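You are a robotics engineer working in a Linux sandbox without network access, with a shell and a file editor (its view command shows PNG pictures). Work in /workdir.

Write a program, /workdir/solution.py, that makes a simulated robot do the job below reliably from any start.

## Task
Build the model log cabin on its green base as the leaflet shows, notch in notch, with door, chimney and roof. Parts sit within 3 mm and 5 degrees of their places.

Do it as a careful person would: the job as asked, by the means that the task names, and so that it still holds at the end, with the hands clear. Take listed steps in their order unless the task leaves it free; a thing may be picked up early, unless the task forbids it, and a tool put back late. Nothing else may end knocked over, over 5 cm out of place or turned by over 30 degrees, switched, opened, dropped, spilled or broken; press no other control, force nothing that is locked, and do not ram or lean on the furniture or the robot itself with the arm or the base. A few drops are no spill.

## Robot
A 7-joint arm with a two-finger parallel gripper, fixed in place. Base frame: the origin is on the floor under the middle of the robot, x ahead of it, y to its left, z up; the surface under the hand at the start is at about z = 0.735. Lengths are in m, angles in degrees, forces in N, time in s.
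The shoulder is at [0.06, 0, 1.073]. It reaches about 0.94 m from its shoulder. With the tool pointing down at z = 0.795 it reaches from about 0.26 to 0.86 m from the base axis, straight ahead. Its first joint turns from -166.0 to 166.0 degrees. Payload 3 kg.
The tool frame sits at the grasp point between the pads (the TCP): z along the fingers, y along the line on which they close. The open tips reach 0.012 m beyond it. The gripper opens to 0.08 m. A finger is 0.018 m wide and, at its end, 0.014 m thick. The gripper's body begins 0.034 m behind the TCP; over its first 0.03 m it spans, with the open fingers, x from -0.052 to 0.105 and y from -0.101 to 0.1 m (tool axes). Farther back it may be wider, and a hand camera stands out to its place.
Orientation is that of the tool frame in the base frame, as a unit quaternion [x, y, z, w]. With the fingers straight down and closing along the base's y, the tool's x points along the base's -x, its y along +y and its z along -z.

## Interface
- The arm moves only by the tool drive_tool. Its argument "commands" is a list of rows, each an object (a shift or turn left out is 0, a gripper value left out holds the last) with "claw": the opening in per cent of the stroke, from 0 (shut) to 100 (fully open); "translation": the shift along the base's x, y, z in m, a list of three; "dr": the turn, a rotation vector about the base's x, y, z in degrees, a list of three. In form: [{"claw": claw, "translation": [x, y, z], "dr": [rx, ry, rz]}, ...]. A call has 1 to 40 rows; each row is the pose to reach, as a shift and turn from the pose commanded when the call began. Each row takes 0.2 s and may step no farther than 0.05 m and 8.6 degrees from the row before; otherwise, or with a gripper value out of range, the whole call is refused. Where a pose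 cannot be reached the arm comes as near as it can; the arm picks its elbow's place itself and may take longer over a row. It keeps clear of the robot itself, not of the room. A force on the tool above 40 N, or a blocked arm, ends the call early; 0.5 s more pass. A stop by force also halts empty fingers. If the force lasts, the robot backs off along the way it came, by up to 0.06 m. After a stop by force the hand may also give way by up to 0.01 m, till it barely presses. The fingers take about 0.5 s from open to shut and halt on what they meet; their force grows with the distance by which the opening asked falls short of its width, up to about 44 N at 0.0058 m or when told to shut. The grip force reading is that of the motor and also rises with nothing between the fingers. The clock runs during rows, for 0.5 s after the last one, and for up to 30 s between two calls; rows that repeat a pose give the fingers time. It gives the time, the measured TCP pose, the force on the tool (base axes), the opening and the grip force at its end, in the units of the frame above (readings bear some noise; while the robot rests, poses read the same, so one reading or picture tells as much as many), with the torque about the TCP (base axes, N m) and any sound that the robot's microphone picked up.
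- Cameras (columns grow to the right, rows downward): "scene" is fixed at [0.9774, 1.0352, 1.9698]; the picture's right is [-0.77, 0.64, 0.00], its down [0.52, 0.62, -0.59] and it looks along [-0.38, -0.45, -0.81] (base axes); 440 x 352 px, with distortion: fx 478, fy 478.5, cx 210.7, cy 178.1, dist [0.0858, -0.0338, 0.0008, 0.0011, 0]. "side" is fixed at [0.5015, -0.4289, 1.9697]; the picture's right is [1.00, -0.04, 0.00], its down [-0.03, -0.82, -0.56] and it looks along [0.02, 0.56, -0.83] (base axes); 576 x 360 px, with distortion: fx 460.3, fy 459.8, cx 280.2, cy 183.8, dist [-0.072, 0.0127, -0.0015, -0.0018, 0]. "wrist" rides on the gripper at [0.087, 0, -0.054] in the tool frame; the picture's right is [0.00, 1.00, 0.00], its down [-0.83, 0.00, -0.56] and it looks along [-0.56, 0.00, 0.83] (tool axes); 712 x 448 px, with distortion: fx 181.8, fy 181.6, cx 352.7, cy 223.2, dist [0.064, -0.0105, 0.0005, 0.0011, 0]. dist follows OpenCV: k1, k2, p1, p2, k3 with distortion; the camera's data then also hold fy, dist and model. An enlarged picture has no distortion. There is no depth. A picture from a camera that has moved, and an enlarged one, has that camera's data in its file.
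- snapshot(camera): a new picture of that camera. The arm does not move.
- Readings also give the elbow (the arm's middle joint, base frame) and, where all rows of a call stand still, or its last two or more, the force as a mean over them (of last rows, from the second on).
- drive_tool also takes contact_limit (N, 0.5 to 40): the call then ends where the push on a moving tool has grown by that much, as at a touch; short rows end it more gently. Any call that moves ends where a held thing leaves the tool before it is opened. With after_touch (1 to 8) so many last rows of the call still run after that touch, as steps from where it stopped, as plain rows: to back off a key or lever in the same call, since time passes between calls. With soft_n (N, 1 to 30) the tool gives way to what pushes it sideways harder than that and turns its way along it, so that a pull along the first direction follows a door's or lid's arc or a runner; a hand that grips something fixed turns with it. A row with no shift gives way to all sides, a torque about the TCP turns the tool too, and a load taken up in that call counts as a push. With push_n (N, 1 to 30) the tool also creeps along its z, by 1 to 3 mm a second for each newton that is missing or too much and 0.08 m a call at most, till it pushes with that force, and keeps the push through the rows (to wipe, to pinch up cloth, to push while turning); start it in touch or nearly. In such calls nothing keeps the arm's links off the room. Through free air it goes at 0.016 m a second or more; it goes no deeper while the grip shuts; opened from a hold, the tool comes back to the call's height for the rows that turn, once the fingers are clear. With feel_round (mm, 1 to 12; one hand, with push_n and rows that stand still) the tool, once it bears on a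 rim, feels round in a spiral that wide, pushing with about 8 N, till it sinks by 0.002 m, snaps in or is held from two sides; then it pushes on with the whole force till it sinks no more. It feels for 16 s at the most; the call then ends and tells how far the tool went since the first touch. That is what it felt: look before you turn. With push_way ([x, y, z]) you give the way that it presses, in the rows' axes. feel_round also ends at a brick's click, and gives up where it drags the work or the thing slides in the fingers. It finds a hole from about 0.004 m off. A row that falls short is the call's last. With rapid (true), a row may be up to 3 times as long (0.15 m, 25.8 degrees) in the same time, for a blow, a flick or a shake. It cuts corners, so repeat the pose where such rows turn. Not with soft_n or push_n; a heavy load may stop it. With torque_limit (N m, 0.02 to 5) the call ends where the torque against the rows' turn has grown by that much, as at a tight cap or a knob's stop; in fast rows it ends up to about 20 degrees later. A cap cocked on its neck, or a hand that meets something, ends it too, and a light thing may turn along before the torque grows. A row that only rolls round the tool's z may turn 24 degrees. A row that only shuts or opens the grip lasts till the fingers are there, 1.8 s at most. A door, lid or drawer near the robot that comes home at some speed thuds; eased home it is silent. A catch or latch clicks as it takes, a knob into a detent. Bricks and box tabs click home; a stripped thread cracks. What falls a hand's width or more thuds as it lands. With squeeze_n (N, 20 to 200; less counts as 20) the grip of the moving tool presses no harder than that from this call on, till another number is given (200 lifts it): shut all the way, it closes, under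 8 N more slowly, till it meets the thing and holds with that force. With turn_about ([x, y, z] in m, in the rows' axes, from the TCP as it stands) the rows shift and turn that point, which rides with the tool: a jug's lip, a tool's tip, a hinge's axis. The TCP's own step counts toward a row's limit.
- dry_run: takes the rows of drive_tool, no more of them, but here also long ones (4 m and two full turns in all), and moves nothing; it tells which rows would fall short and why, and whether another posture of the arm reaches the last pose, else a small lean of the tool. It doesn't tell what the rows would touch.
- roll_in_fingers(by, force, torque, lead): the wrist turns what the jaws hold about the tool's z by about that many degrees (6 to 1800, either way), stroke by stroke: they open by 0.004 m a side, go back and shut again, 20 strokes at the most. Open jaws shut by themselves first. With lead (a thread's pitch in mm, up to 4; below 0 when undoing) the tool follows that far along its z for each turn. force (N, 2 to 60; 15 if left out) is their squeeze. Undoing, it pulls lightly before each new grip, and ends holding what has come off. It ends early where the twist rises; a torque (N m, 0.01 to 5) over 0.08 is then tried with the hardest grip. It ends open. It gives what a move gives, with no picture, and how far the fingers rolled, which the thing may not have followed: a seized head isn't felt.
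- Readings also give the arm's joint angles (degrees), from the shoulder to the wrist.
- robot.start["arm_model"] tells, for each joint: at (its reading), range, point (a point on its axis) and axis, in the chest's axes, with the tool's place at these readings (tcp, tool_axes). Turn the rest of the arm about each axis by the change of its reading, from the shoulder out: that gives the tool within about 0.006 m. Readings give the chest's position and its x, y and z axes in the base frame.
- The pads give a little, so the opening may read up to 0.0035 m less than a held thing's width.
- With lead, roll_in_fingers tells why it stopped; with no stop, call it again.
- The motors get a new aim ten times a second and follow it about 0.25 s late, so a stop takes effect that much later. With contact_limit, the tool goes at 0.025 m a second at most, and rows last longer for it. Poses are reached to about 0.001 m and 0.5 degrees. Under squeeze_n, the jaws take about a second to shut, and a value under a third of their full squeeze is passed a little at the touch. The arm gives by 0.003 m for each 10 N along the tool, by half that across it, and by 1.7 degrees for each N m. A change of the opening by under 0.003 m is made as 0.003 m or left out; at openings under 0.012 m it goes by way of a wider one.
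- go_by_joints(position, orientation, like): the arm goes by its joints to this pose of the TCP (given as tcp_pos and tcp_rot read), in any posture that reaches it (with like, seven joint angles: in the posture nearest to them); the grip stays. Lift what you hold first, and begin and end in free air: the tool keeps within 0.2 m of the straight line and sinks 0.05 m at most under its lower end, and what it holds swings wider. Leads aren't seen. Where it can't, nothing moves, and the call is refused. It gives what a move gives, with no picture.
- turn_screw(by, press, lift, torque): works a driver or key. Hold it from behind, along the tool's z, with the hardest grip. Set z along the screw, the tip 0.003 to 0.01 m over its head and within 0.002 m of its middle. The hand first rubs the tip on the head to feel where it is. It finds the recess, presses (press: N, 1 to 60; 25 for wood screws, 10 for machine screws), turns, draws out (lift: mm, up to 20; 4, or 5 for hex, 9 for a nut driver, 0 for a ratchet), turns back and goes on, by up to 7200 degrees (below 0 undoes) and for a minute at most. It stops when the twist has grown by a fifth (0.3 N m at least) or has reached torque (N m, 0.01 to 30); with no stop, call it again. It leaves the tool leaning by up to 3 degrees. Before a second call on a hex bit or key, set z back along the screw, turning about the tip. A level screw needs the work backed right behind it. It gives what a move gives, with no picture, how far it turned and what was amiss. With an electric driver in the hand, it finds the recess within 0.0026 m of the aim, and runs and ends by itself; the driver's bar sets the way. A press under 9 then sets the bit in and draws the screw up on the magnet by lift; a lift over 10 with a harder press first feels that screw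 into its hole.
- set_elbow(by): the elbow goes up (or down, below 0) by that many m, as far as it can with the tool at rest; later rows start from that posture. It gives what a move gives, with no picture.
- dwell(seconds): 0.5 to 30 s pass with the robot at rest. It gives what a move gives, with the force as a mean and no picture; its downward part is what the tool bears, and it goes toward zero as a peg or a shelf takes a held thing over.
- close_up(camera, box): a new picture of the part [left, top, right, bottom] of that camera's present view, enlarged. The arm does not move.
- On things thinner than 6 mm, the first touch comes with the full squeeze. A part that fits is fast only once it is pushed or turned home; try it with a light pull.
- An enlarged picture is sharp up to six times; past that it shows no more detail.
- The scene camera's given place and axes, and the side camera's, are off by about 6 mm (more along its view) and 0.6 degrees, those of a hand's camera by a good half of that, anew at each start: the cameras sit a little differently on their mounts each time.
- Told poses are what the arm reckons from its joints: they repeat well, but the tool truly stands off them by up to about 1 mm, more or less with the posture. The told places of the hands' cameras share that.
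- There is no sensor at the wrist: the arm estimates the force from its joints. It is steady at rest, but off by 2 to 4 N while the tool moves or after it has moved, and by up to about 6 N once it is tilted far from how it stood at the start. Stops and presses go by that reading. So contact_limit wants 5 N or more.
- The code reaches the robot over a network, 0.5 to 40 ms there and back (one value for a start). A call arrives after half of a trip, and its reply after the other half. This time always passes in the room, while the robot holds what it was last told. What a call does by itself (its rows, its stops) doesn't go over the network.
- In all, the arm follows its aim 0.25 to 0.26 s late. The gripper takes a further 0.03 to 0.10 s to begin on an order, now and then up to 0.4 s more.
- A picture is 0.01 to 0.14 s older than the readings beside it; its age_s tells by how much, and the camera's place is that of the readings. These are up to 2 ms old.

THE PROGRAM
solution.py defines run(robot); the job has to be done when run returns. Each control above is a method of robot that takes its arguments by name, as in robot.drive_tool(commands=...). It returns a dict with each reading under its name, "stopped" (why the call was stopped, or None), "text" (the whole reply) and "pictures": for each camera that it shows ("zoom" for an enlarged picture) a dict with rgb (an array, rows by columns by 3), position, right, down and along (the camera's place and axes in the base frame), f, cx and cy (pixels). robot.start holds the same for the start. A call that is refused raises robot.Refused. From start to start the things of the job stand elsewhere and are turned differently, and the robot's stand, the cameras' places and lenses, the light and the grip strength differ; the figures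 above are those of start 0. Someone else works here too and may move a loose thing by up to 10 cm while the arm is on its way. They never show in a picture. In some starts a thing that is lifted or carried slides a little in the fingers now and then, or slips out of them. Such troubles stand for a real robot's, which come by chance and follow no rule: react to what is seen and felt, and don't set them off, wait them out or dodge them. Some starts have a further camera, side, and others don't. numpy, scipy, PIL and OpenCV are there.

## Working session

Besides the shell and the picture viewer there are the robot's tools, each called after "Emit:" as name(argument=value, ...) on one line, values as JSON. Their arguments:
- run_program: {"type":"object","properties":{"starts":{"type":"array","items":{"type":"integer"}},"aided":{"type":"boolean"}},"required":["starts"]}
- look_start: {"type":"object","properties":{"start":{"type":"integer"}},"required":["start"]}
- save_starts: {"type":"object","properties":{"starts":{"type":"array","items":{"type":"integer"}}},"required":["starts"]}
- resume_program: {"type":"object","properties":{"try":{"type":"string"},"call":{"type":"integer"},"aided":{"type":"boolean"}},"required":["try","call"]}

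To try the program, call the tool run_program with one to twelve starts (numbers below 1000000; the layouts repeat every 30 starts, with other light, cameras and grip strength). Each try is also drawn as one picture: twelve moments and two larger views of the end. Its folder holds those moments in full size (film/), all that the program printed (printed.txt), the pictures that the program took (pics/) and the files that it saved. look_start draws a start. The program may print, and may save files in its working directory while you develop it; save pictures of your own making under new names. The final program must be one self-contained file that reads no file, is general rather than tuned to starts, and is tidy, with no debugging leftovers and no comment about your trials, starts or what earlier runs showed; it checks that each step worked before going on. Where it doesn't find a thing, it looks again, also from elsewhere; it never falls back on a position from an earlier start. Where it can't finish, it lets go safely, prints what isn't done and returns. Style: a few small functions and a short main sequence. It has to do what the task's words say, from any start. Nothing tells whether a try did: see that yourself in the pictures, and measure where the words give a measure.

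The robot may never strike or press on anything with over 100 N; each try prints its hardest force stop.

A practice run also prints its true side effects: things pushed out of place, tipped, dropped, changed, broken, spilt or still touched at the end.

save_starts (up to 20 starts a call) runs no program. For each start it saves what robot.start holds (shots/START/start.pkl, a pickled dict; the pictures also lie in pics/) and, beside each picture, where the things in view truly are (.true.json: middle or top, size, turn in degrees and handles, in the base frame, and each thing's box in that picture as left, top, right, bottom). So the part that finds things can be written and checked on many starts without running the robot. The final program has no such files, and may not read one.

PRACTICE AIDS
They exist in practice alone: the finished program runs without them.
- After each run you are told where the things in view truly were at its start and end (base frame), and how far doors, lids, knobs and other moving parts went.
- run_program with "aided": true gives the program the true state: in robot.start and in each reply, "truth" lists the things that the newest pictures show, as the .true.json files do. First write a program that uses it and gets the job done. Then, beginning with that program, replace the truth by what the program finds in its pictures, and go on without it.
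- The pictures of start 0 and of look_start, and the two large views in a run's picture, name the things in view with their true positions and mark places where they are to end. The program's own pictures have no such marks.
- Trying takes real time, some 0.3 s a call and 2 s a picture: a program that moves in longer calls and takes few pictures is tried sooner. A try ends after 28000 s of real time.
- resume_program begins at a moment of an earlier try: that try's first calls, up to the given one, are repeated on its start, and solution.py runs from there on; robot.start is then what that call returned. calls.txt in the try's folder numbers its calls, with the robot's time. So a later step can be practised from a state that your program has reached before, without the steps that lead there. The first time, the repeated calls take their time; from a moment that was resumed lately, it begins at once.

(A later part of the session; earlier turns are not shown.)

Emit:
run_program(starts=[3], aided=true)

```text
start 3: the program ran to its end; ended at 130 s after 103 calls; force stops 1, the hardest at 40 N; side effects: none; picture: runs/009_start3/film.png
truly, at the start (base frame, m): model cabin base middle [0.528, 0.063, 0.759], turned -90.0 degrees; long toy log middle [0.358, 0.305, 0.756], turned -90.0 degrees; long toy log middle [0.408, 0.305, 0.756], turned -90.0 degrees; short toy log middle [0.358, -0.175, 0.756], turned -90.0 degrees; short toy log middle [0.408, -0.175, 0.756], turned -90.0 degrees; long toy log middle [0.458, 0.305, 0.756], turned -90.0 degrees; long toy log middle [0.508, 0.305, 0.756], turned -90.0 degrees; short toy log middle [0.458, -0.175, 0.756], turned -90.0 degrees; short toy log middle [0.508, -0.175, 0.756], turned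 -90.0 degrees; long toy log middle [0.558, 0.305, 0.756], turned -90.0 degrees; long toy log middle [0.608, 0.305, 0.756], turned -90.0 degrees; toy gable middle [0.558, -0.175, 0.775], turned -90.0 degrees; toy roof panel middle [0.374, 0.511, 0.752], turned 83.0 degrees; toy gable middle [0.608, -0.175, 0.775], turned -90.0 degrees; toy roof panel middle [0.426, -0.379, 0.753], turned 25.0 degrees; toy ridge pole middle [0.345, 0.097, 0.752], turned -139.0 degrees
truly, at the end (base frame, m): model cabin base middle [0.528, 0.063, 0.759], turned -90.0 degrees; long toy log middle [0.359, 0.305, 0.756], turned -90.0 degrees; long toy log middle [0.408, 0.305, 0.756], turned -90.0 degrees; short toy log middle [0.358, -0.175, 0.756], turned -90.0 degrees; short toy log middle [0.408, -0.175, 0.756], turned -90.0 degrees; long toy log middle [0.458, 0.305, 0.756], turned -90.0 degrees; long toy log middle [0.508, 0.305, 0.756], turned -90.0 degrees; short toy log middle [0.458, -0.175, 0.756], turned -90.0 degrees; short toy log middle [0.508, -0.175, 0.756], turned -90.0 degrees; long toy log middle [0.558, 0.305, 0.756], turned -90.0 degrees; long toy log middle [0.608, 0.305, 0.756], turned -90.0 degrees; toy gable middle [0.557, -0.175, 0.775], turned -90.0 degrees; toy roof panel middle [0.374, 0.511, 0.752], turned 83.0 degrees; toy gable middle [0.608, -0.175, 0.775], turned -90.0 degrees; toy roof panel middle [0.425, -0.378, 0.753], turned 26.0 degrees; toy ridge pole middle [0.345, 0.097, 0.752], turned -139.0 degrees
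0. ] None [-13.3, 26.2, -5.4, 130.8, 6.0, 23.2, -113.6] [-1.0, 0.9, 1.4] 0.014 36.5
grip t 104.8 err [-0.1  0.3  0.2] [-0.   -0.16  0.  ] fk [-0.7 -0.4 -0.5] None [-13.3, 26.2, -5.4, 130.8, 6.0, 23.2, -113.6] [-2.4, -0.3, 2.2] 0.0318 0.1
go t 106.5 err [0.  0.1 0.4] [-0.   -0.16  0.  ] fk [-0.5  0.1 -0.2] None [-12.2, 2.1, -7.2, 128.4, 0.4, 49.5, -109.7] [-1.5, 2.0, 0.4] 0.0318 0.1
jump [-34.  20.  -0.  93.   0.  67. -17.] t 109.5 err [-0.2  0.2  0. ] [ 0.08 -0.24 -0.14] fk [-0.6 -0.  -0.6] None [-33.0, 19.8, -1.7, 93.2, 0.8, 66.9, -17.7] [-1.2, 0.0, 0.8] 0.0318 0.0
go t 111.2 err [-0.3  0.6 -0.6] [ 0.11 -0.02 -0.14] fk [-0.6  0.1 -0.6] None [-32.6, 31.2, -2.0, 102.0, 1.5, 46.9, -18.2] [-1.0, -0.6, 1.3] 0.064 0.1
go t 113.1 err [-0.4  0.3  0.2] [ 0.11 -0.02 -0.14] fk [0.4 0.7 0.3] None [-32.6, 34.0, -1.9, 102.1, 1.6, 43.9, -18.3] [-0.9, 0.5, 2.3] 0.064 0.1
grip t 114.5 err [-0.4  0.3  0.1] [ 0.11 -0.02 -0.14] fk [0.4 0.7 0.4] None [-32.6, 34.0, -1.9, 102.1, 1.6, 43.9, -18.3] [-1.0, 0.4, 2.2] 0.0399 36.8
go t 116.4 err [-0.3  0.3  0.7] [ 0.11 -0.02 -0.14] fk [-0.   0.5 -0.4] None [-31.9, 19.9, -2.9, 92.9, 1.2, 67.3, -18.0] [-0.5, 0.1, -0.8] 0.0399 36.7
jump [  4.  -6.   1. 121. -36. 115. -38.] t 118.3 err [-0.1  0.4  0.1] [ 0.16 -0.14 -0.12] fk [-0.2 -0.6  0. ] None [2.8, -6.5, 2.1, 120.7, -35.6, 114.5, -38.2] [0.2, 0.7, -0.7] 0.0399 37.4
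jump [-34.  20.  -0.  93.   0.  67. -17.] t 120.4 err [-0.5  0.   0.1] [-0.24 -0.08 -0.14] fk [-0.3 -0.  -0.1] None [-33.8, 19.8, -0.7, 93.1, 0.1, 67.0, -17.3] [0.8, 1.7, 0.7] 0.0399 37.2
go t 122.1 err [0.4 0.1 0.2] [-0.24 -0.08 -0.25] fk [0.2 0.6 0.4] None [-33.3, 33.0, -1.1, 102.1, 0.7, 44.7, -17.6] [-1.2, 2.3, 0.4] 0.0399 36.9
go t 123.2 err [0.3 0.4 0. ] [-0.24 -0.08 -0.25] fk [0.2 0.2 0.7] None [-33.3, 33.9, -1.1, 102.1, 0.7, 43.8, -17.6] [-1.2, 0.6, 0.1] 0.0399 36.5
grip t 124.6 err [0.2 0.4 0. ] [-0.24 -0.08 -0.25] fk [0.3 0.2 0.7] None [-33.3, 33.9, -1.1, 102.1, 0.7, 43.8, -17.6] [-1.2, 0.6, 1.0] 0.064 0.0
go t 126.3 err [0.  0.7 0.5] [-0.24 -0.08 -0.14] fk [ 0.4  1.  -0.4] None [-32.6, 19.8, -1.9, 93.1, 0.6, 67.0, -17.6] [-0.9, 0.5, 1.7] 0.064 0.0
jump [  9. -25.   0. 148.   0.  57.   9.] t 128.6 err [-0.1  0.7  0. ] [-0.23 -0.23 -0.11] fk [ 0.1 -0.1  0.2] None [8.7, -25.5, 0.6, 148.0, 0.1, 57.3, 9.4] [-0.6, -0.7, -0.6] 0.064 0.1
jump [ -5.   7.  -0. 130.  -1.  53.  -5.] t 130.3 err [ 0.2  0.5 -0.1] [-0.09  0.21  0.24] fk [ 0.2  0.6 -0. ] None [-5.3, 7.3, -0.1, 130.1, -1.3, 52.7, -4.8] [-1.4, 0.6, 1.6] 0.064 0.1
```

```bash
cd /workdir && ls && cat runs/009_start3/printed.txt | head -150 && ls runs/009_start3/pics
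```

```text
devlib.py
dims.py
dv.py
mont.py
pics
runs
shots
solution.py
src
start0
t1.py
t2.py
t3.py
tmp
truthlib.py
jump [  8.  -4.   0. 147.   0.  37.   8.] t 1.5 err [-0.1 -0.4  0.6] [ 0.11 -0.23  0.  ] fk [-0.3  0.3 -0.1] None [8.9, -4.3, -0.8, 147.3, 0.1, 36.8, 8.0] [-2.4, 3.0, 1.2] 0.0801 0.0
grip t 3.2 err [-0.3  0.  -0.2] [ 0.11 -0.23  0.  ] fk [ 0.1 -0.2  0.1] None [8.9, -4.2, -0.8, 147.3, 0.0, 36.7, 8.1] [-1.8, 2.6, 1.2] 0.0238 0.1
grip t 4.5 err [-0.3  0.  -0.2] [ 0.11 -0.23  0.  ] fk [ 0.1 -0.2  0.1] None [8.9, -4.2, -0.8, 147.3, 0.0, 36.7, 8.1] [-1.8, 2.6, 1.3] 0.0 28.8
jump [ -0.   7.   0. 166.   0.   8.  -0.] t 6.0 err [-0.5  0.3  0. ] [ 0.   -0.23  0.  ] fk [ 0.2  0.  -0. ] None [3.9, 6.9, -3.0, 165.7, 3.2, 7.2, -2.2] [-0.8, -0.6, -0.3] 0.0 28.9
go t 6.9 err [-0.1  0.4  0.1] [ 0.   -0.23  0.  ] fk [-0.4  0.1  0. ] None [0.0, 16.4, 0.0, 163.6, -0.3, -0.2, 0.3] [-0.7, 0.6, 1.1] 0.0 28.3
go t 7.9 err [-0.2  0.2  0.2] [ 0.   -0.23  0.  ] fk [-0.8  0.3 -0.5] None [0.0, 17.2, 0.0, 163.4, -0.3, -0.7, 0.2] [-0.9, 0.2, 1.7] 0.0 29.2
go t 8.8 err [-0.4  0.2  0.1] [ 0.   -0.23  0.  ] fk [0.  0.3 0.1] None [0.0, 17.4, 0.0, 163.3, -0.3, -0.9, 0.2] [-1.8, 1.2, 2.3] 0.0 29.2
go t 9.8 err [-0.4  0.2 -0.1] [ 0.   -0.23  0.  ] fk [0.1 0.3 0.1] None [0.0, 17.7, 0.0, 163.2, -0.3, -1.1, 0.2] [-1.0, 0.6, 2.3] 0.0 29.0
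go t 11.0 err [-0.8  0.2  0.5] [0. 0. 0.] fk [-0.2  0.3  0.2] stopped in row 2: the force on the tool passed its limit at 40 N (the readings are from after the stop); the commanded pose is now the measured one [0.0, 17.7, 0.0, 163.2, -0.3, -0.9, 0.2] [-0.1, 0.4, 0.2] 0.0 0.1
go t 12.0 err [0.4 0.5 1.8] [ 0.   -0.11  0.  ] fk [-0.5 -0.  -0.3] None [0.0, 17.8, 0.0, 163.1, -0.3, -1.0, 0.2] [-1.6, -0.5, 7.2] 0.0 0.1
go t 12.9 err [0.4 0.5 2.8] [ 0.   -0.23  0.  ] fk [-0.5 -0.  -0.3] None [0.0, 17.8, 0.0, 163.1, -0.3, -1.0, 0.2] [-1.4, -0.7, 6.9] 0.0 0.1
go t 13.8 err [0.4 0.5 3.8] [ 0.   -0.23  0.  ] fk [ 0.5 -0.   0. ] None [0.0, 17.8, 0.0, 163.0, -0.3, -1.0, 0.2] [-2.2, -0.6, 10.3] 0.0 0.2
go t 15.6 err [ 0.7  0.1 -0.2] [ 0.11 -0.23  0.11] fk [-0.2  0.3 -0. ] None [0.4, -25.4, -0.4, 164.7, -0.2, 40.5, 0.0] [-1.5, 0.1, 0.7] 0.0801 0.1
jump [ 46. -11.   0. 149.   0.  41. -44.] t 17.6 err [-0.3 -0.2 -0.4] [-0.24  0.08  0.  ] fk [-0.4 -0.1 -0.4] None [44.6, -10.5, 1.1, 149.2, 0.3, 41.6, -44.5] [0.2, -0.1, 1.6] 0.0801 0.0
go t 19.3 err [0.2 0.5 0.4] [-0.  0.  0.] fk [-0.8 -0.4 -0.4] None [43.9, 17.1, 1.4, 149.9, -2.1, 13.1, -42.7] [-1.3, 0.6, 2.5] 0.0399 0.0
go t 21.2 err [-0.1 -0.4  0.3] [-0.  0.  0.] fk [-0.2  0.1 -0.1] None [44.2, 22.8, 0.9, 148.5, -2.7, 8.7, -42.2] [-2.2, 1.2, 0.9] 0.0399 0.1
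grip t 22.6 err [-0.1 -0.4  0.4] [-0.  0.  0.] fk [-0.2  0.1 -0.2] None [44.2, 22.8, 0.9, 148.5, -2.7, 8.7, -42.2] [-2.4, 1.5, 1.3] 0.0224 37.7
go t 24.3 err [-0.2 -0.1  0.2] [-0.  0.  0.] fk [-0.5  0.2 -0.1] None [41.6, -10.7, 4.2, 149.3, 1.2, 41.4, -45.2] [-0.4, 1.7, 1.1] 0.0224 37.2
jump [  5.   0.   0. 152.   0.  28. -85.] t 26.2 err [-0.   0.1 -0.3] [-0.08 -0.08 -0.08] fk [-0.2  0.2 -0.5] None [22.0, 0.6, -16.5, 151.8, 0.0, 27.6, -84.5] [-0.4, 1.2, 1.5] 0.0224 37.8
go t 27.4 err [-0.4  0.1 -0.3] [-0.24 -0.08 -0.16] fk [-0.6  0.4 -0.2] None [19.8, 14.2, -12.1, 150.8, 10.4, 15.5, -91.9] [-0.2, 0.0, 0.2] 0.0224 37.0
go t 29.2 err [-0.3 -0.1 -0.2] [-0.08 -0.08  0.  ] fk [-0.2 -0.  -0.1] None [20.7, -14.0, -15.5, 148.4, -5.4, 45.2, -80.5] [-1.3, -0.2, 1.3] 0.0224 37.1
jump [ 46. -11.   0. 149.   0.  41. -44.] t 31.5 err [ 0.4 -0.6  0.4] [-0.  0.  0.] fk [-0.2 -0.  -0.1] None [43.5, -10.7, 2.1, 149.3, 0.6, 41.4, -44.9] [-0.8, -0.5, 1.2] 0.0224 37.4
go t 34.0 err [0.1 0.  0.5] [-0.  0.  0.] fk [-0.2  0.6  0.4] None [45.1, 20.8, 0.4, 149.0, -1.1, 10.1, -43.5] [-1.2, 2.0, 1.3] 0.0224 37.3
go t 35.1 err [0.5 0.2 0.1] [-0.   -0.16  0.  ] fk [0.2 0.3 0.1] None [45.1, 22.7, 0.3, 148.4, -1.2, 8.8, -43.4] [-0.7, -0.3, 1.0] 0.0224 37.1
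grip t 36.5 err [0.4 0.1 0.1] [-0.   -0.16  0.  ] fk [0.3 0.4 0.1] None [45.1, 22.7, 0.3, 148.4, -1.2, 8.8, -43.4] [-0.7, -0.4, 1.3] 0.0403 0.1
go t 38.2 err [ 0.2 -0.1  0.1] [-0.  0.  0.] fk [-0.2  0.1  0.3] None [43.1, -10.7, 2.6, 149.3, 0.7, 41.3, -44.8] [-2.6, 0.8, -0.4] 0.0403 0.1
jump [-49.   6.   1. 127.   9.  51. -79.] t 41.5 err [-0.6 -0.5 -0.3] [0.02 0.08 0.22] fk [-0.5  0.2  0. ] None [-42.0, 6.0, -6.1, 127.1, 9.7, 50.7, -79.9] [-1.3, 0.8, 1.5] 0.0403 0.2
go t 43.3 err [0.2 0.2 0. ] [-0.11  0.17  0.11] fk [-0.5 -0.  -0.3] None [-47.8, 26.4, 0.9, 128.3, 13.2, 29.2, -84.2] [-1.0, 0.5, 0.6] 0.0322 0.1
go t 45.2 err [0.3 0.5 0.1] [-0.11  0.17  0.11] fk [ 0.3  0.7 -0.1] None [-48.2, 30.7, 1.6, 127.2, 13.9, 26.0, -85.0] [-1.7, 2.4, 2.3] 0.0322 0.0
grip t 46.5 err [0.3 0.5 0.2] [-0.11  0.17  0.11] fk [ 0.3  0.7 -0.2] None [-48.2, 30.7, 1.6, 127.2, 13.9, 26.0, -85.0] [-1.4, 2.2, 2.3] 0.0112 36.6
go t 48.3 err [-0.4  0.2  0.4] [0.02 0.08 0.22] fk [-0.4 -0.2 -0.1] None [-46.7, 5.9, -1.3, 127.1, 9.0, 50.7, -79.4] [-1.8, -0.2, 0.7] 0.0112 37.2
no ik [ 0.42 -0.1   1.15]
jump [   6.   -2.    1.  119.  -40.  121. -127.] t 51.0 err [0.2 0.4 0.1] [-0.01  0.01 -0.06] fk [-0.   0.2 -0.5] None [-1.3, -1.6, 8.3, 119.2, -39.9, 120.9, -127.5] [0.4, 0.9, -2.9] 0.0112 37.0
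jump [  4.  -6.   1. 121. -36. 115. -38.] t 53.9 err [-0.3  0.3  0.3] [0.3  0.25 0.13] fk [-0.6  0.  -0.3] None [0.1, -6.5, 4.8, 120.8, -35.5, 114.5, -38.8] [0.5, 1.9, 0.0] 0.0112 37.3
jump [-49.   6.   1. 127.   9.  51. -79.] t 56.5 err [0.2 0.1 0. ] [0.23 0.25 0.01] fk [-0.   0.4 -0.3] None [-48.1, 6.1, 0.2, 126.9, 8.9, 50.9, -79.2] [-0.8, 1.1, 1.2] 0.0112 36.8
go t 58.3 err [-0.   0.3  0.1] [-0.07 -0.06  0.21] fk [ 0.2 -0.3  0.4] None [-48.4, 29.2, 1.6, 127.6, 13.7, 27.0, -84.9] [-1.9, 1.1, -0.5] 0.0112 36.7
go t 59.4 err [-0.3  0.4 -0.2] [-0.07 -0.06  0.21] fk [-0.2 -0.4  0.6] None [-48.6, 30.5, 1.8, 127.3, 13.9, 26.0, -85.2] [-0.9, -0.4, -1.0] 0.0112 37.1
grip t 60.7 err [-0.3  0.4 -0.2] [ 0.05 -0.03  0.22] fk [-0.2 -0.4  0.6] None [-48.6, 30.5, 1.8, 127.3, 13.9, 26.0, -85.2] [-1.0, -0.4, -0.6] 0.0322 0.1
go t 62.4 err [-0.  -0.   0.7] [-0.07 -0.06  0.21] fk [-0.2 -0.4  0.4] None [-47.0, 5.9, -1.0, 127.0, 9.1, 50.7, -79.5] [-1.0, 1.6, 0.3] 0.0322 0.0
jump [41. 29. -0. 88.  0. 62. 41.] t 66.2 err [-0.6  0.6 -0. ] [-0.23  0.23  0.23] fk [-0.5 -0.2 -0.1] None [40.3, 29.4, 1.3, 88.3, -0.7, 62.6, 41.6] [0.1, -0.1, 1.8] 0.0322 0.0
go t 67.9 err [-0.2  0.4  0.3] [0.11 0.   0.11] fk [-0.3 -0.2 -0.4] None [40.1, 43.1, 1.4, 92.3, -1.3, 44.6, 41.9] [-1.6, 0.5, 1.1] 0.056 0.1
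go t 69.8 err [-0.1  0.2  0.2] [-0.    0.    0.11] fk [-0.6  0.  -0.6] None [40.2, 46.4, 1.3, 91.5, -1.4, 42.1, 42.0] [-3.0, 0.6, 3.0] 0.056 0.0
grip t 71.2 err [-0.1  0.2  0.4] [-0.    0.    0.11] fk [-0.6  0.  -0.8] None [40.2, 46.4, 1.3, 91.5, -1.4, 42.1, 42.0] [-3.4, 0.5, 3.1] 0.0399 37.1
go t 73.1 err [-0.2  0.   0.2] [0.11 0.   0.11] fk [-0.6  0.5 -0.7] None [39.7, 29.3, 2.0, 88.6, -1.0, 62.1, 41.7] [-0.9, 0.2, 0.3] 0.0399 37.4
jump [  4.  -6.   1. 121. -36. 115. -38.] t 75.9 err [-0.1 -0.3  0.3] [-0.07 -0.13 -0.28] fk [-0.   0.2 -0.1] None [4.5, -6.4, 0.5, 120.6, -35.7, 114.7, -37.9] [0.4, 1.9, -2.8] 0.0399 37.0
no ik [ 0.42 -0.1   1.15]
jump [41. 29. -0. 88.  0. 62. 41.] t 78.8 err [0.2 0.4 0.4] [-0.    0.11  0.23] fk [-0.4  0.1 -0.1] None [39.5, 29.4, 2.2, 88.3, -1.1, 62.4, 41.8] [-0.6, -0.1, 1.1] 0.0399 36.7
go t 80.5 err [-0.2  0.  -0.2] [-0.    0.11  0.11] fk [ 0.5 -0.2  0.2] None [40.9, 45.3, 0.4, 91.7, -0.4, 43.0, 41.4] [-0.9, 0.8, 0.0] 0.0399 37.0
go t 81.6 err [-0.3  0.   0.4] [-0.    0.11  0.11] fk [ 0.1 -0.6  0.1] None [40.9, 46.2, 0.4, 91.5, -0.4, 42.4, 41.5] [-2.3, 0.2, 1.2] 0.0399 36.6
grip t 83.0 err [-0.2  0.   0.4] [-0.    0.11  0.11] fk [-0.  -0.6  0.1] None [40.9, 46.2, 0.4, 91.5, -0.4, 42.4, 41.5] [-2.2, 0.2, 1.3] 0.056 0.1
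go t 84.7 err [-0.1  0.4  0.5] [-0.    0.11  0.11] fk [-0.3  0.2  0.2] None [40.6, 29.3, 0.9, 88.4, -0.5, 62.3, 41.5] [0.4, 1.0, 0.9] 0.056 0.0
jump [ -19.    2.    0.  128.    0.   50. -109.] t 89.0 err [ 0.  -0.2  0. ] [ 0.08 -0.24 -0.32] fk [-0.3  0.8 -0.1] None [-9.7, 2.1, -9.7, 128.5, 0.7, 49.3, -109.7] [-0.7, 0.9, 1.9] 0.056 0.0
go t 90.7 err [-0.2 -0.5  0.3] [ 0.08 -0.24  0.16] fk [-0.3  0.5 -0.2] None [-11.7, 22.0, -7.1, 131.6, 6.3, 26.6, -114.1] [-0.6, 0.0, 0.8] 0.0318 0.1
go t 92.6 err [-0.1  0.5  0.3] [ 0.08 -0.24  0.16] fk [0.  0.2 0.1] None [-12.5, 26.3, -6.0, 130.8, 7.2, 23.0, -114.7] [-1.3, 0.1, 1.7] 0.0318 0.0
grip t 94.0 err [-0.2  0.5  0.4] [ 0.08 -0.08  0.16] fk [-0.2  0.3 -0.2] None [-12.5, 26.3, -6.0, 130.8, 7.2, 23.1, -114.7] [-1.4, 0.3, 1.8] 0.014 37.3
go t 95.7 err [-0.4  0.5  0.5] [ 0.08 -0.24  0.16] fk [-0.1  0.1  0.1] None [-11.1, 2.0, -8.3, 128.5, 0.6, 49.4, -110.0] [-1.0, 0.7, 0.6] 0.014 37.4
jump [   6.   -2.    1.  119.  -40.  121. -127.] t 98.2 err [ 0.7  0.1 -0.2] [-0.18  0.01 -0.15] fk [-0.7  0.2 -0.3] None [2.3, -1.4, 4.7, 119.1, -40.0, 121.2, -127.3] [-0.1, 0.9, -3.7] 0.014 37.2
jump [ -19.    2.    0.  128.    0.   50. -109.] t 100.6 err [-0.1 -0.1 -0.2] [ 0.08 -0.08  0.  ] fk [-0.1  0.3 -0.3] None [-10.9, 2.2, -8.5, 128.4, 0.5, 49.4, -109.7] [-1.2, 2.6, 1.3] 0.014 37.7
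go t 102.4 err [0.  0.3 0. ] [-0.   -0.16  0.  ] fk [ 0.2 -0.2  0.1] None [-13.0, 24.9, -5.7, 131.0, 5.8, 24.2, -113.4] [-0.5, 1.2, -1.2] 0.014 37.1
go t 103.5 err [-0.2  0.3 -0.3] [-0.  0.  0.] fk [-0.6 -0.4 -0. ] None [-13.3, 26.2, -5.4, 130.8, 6.0, 23.2, -113.6] [-1.0, 0.9, 1.4] 0.014 36.5
grip t 104.8 err [-0.1  0.3  0.2] [-0.   -0.16  0.  ] fk [-0.7 -0.4 -0.5] None [-13.3, 26.2, -5.4, 130.8, 6.0, 23.2, -113.6] [-2.4, -0.3, 2.2] 0.0318 0.1
go t 106.5 err [0.  0.1 0.4] [-0.   -0.16  0.  ] fk [-0.5  0.1 -0.2] None [-12.2, 2.1, -7.2, 128.4, 0.4, 49.5, -109.7] [-1.5, 2.0, 0.4] 0.0318 0.1
jump [-34.  20.  -0.  93.   0.  67. -17.] t 109.5 err [-0.2  0.2  0. ] [ 0.08 -0.24 -0.14] fk [-0.6 -0.  -0.6] None [-33.0, 19.8, -1.7, 93.2, 0.8, 66.9, -17.7] [-1.2, 0.0, 0.8] 0.0318 0.0
go t 111.2 err [-0.3  0.6 -0.6] [ 0.11 -0.02 -0.14] fk [-0.6  0.1 -0.6] None [-32.6, 31.2, -2.0, 102.0, 1.5, 46.9, -18.2] [-1.0, -0.6, 1.3] 0.064 0.1
go t 113.1 err [-0.4  0.3  0.2] [ 0.11 -0.02 -0.14] fk [0.4 0.7 0.3] None [-32.6, 34.0, -1.9, 102.1, 1.6, 43.9, -18.3] [-0.9, 0.5, 2.3] 0.064 0.1
grip t 114.5 err [-0.4  0.3  0.1] [ 0.11 -0.02 -0.14] fk [0.4 0.7 0.4] None [-32.6, 34.0, -1.9, 102.1, 1.6, 43.9, -18.3] [-1.0, 0.4, 2.2] 0.0399 36.8
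go t 116.4 err [-0.3  0.3  0.7] [ 0.11 -0.02 -0.14] fk [-0.   0.5 -0.4] None [-31.9, 19.9, -2.9, 92.9, 1.2, 67.3, -18.0] [-0.5, 0.1, -0.8] 0.0399 36.7
jump [  4.  -6.   1. 121. -36. 115. -38.] t 118.3 err [-0.1  0.4  0.1] [ 0.16 -0.14 -0.12] fk [-0.2 -0.6  0. ] None [2.8, -6.5, 2.1, 120.7, -35.6, 114.5, -38.2] [0.2, 0.7, -0.7] 0.0399 37.4
jump [-34.  20.  -0.  93.   0.  67. -17.] t 120.4 err [-0.5  0.   0.1] [-0.24 -0.08 -0.14] fk [-0.3 -0.  -0.1] None [-33.8, 19.8, -0.7, 93.1, 0.1, 67.0, -17.3] [0.8, 1.7, 0.7] 0.0399 37.2
go t 122.1 err [0.4 0.1 0.2] [-0.24 -0.08 -0.25] fk [0.2 0.6 0.4] None [-33.3, 33.0, -1.1, 102.1, 0.7, 44.7, -17.6] [-1.2, 2.3, 0.4] 0.0399 36.9
go t 123.2 err [0.3 0.4 0. ] [-0.24 -0.08 -0.25] fk [0.2 0.2 0.7] None [-33.3, 33.9, -1.1, 102.1, 0.7, 43.8, -17.6] [-1.2, 0.6, 0.1] 0.0399 36.5
grip t 124.6 err [0.2 0.4 0. ] [-0.24 -0.08 -0.25] fk [0.3 0.2 0.7] None [-33.3, 33.9, -1.1, 102.1, 0.7, 43.8, -17.6] [-1.2, 0.6, 1.0] 0.064 0.0
go t 126.3 err [0.  0.7 0.5] [-0.24 -0.08 -0.14] fk [ 0.4  1.  -0.4] None [-32.6, 19.8, -1.9, 93.1, 0.6, 67.0, -17.6] [-0.9, 0.5, 1.7] 0.064 0.0
jump [  9. -25.   0. 148.   0.  57.   9.] t 128.6 err [-0.1  0.7  0. ] [-0.23 -0.23 -0.11] fk [ 0.1 -0.1  0.2] None [8.7, -25.5, 0.6, 148.0, 0.1, 57.3, 9.4] [-0.6, -0.7, -0.6] 0.064 0.1
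jump [ -5.   7.  -0. 130.  -1.  53.  -5.] t 130.3 err [ 0.2  0.5 -0.1] [-0.09  0.21  0.24] fk [ 0.2  0.6 -0. ] None [-5.3, 7.3, -0.1, 130.1, -1.3, 52.7, -4.8] [-1.4, 0.6, 1.6] 0.064 0.1
000_scene.json
000_scene.png
000_side.json
000_side.png
000_wrist.json
000_wrist.png
002_zoom.json
002_zoom.png
003_zoom.json
003_zoom.png
004_zoom.json
004_zoom.png
006_zoom.json
006_zoom.png
008_zoom.json
008_zoom.png
028_zoom.json
028_zoom.png
029_zoom.json
029_zoom.png
031_zoom.json
031_zoom.png
033_zoom.json
033_zoom.png
049_zoom.json
049_zoom.png
050_zoom.json
050_zoom.png
051_zoom.json
051_zoom.png
053_zoom.json
053_zoom.png
054_zoom.json
054_zoom.png
057_zoom.json
057_zoom.png
058_zoom.json
058_zoom.png
072_zoom.json
072_zoom.png
074_zoom.json
074_zoom.png
075_zoom.json
075_zoom.png
076_zoom.json
076_zoom.png
077_zoom.json
077_zoom.png
092_zoom.json
092_zoom.png
094_zoom.json
094_zoom.png
095_zoom.json
095_zoom.png
109_zoom.json
109_zoom.png
111_zoom.json
111_zoom.png
112_zoom.json
112_zoom.png
122_zoom.json
122_zoom.png
123_zoom.json
123_zoom.png
124_zoom.json
124_zoom.png
```

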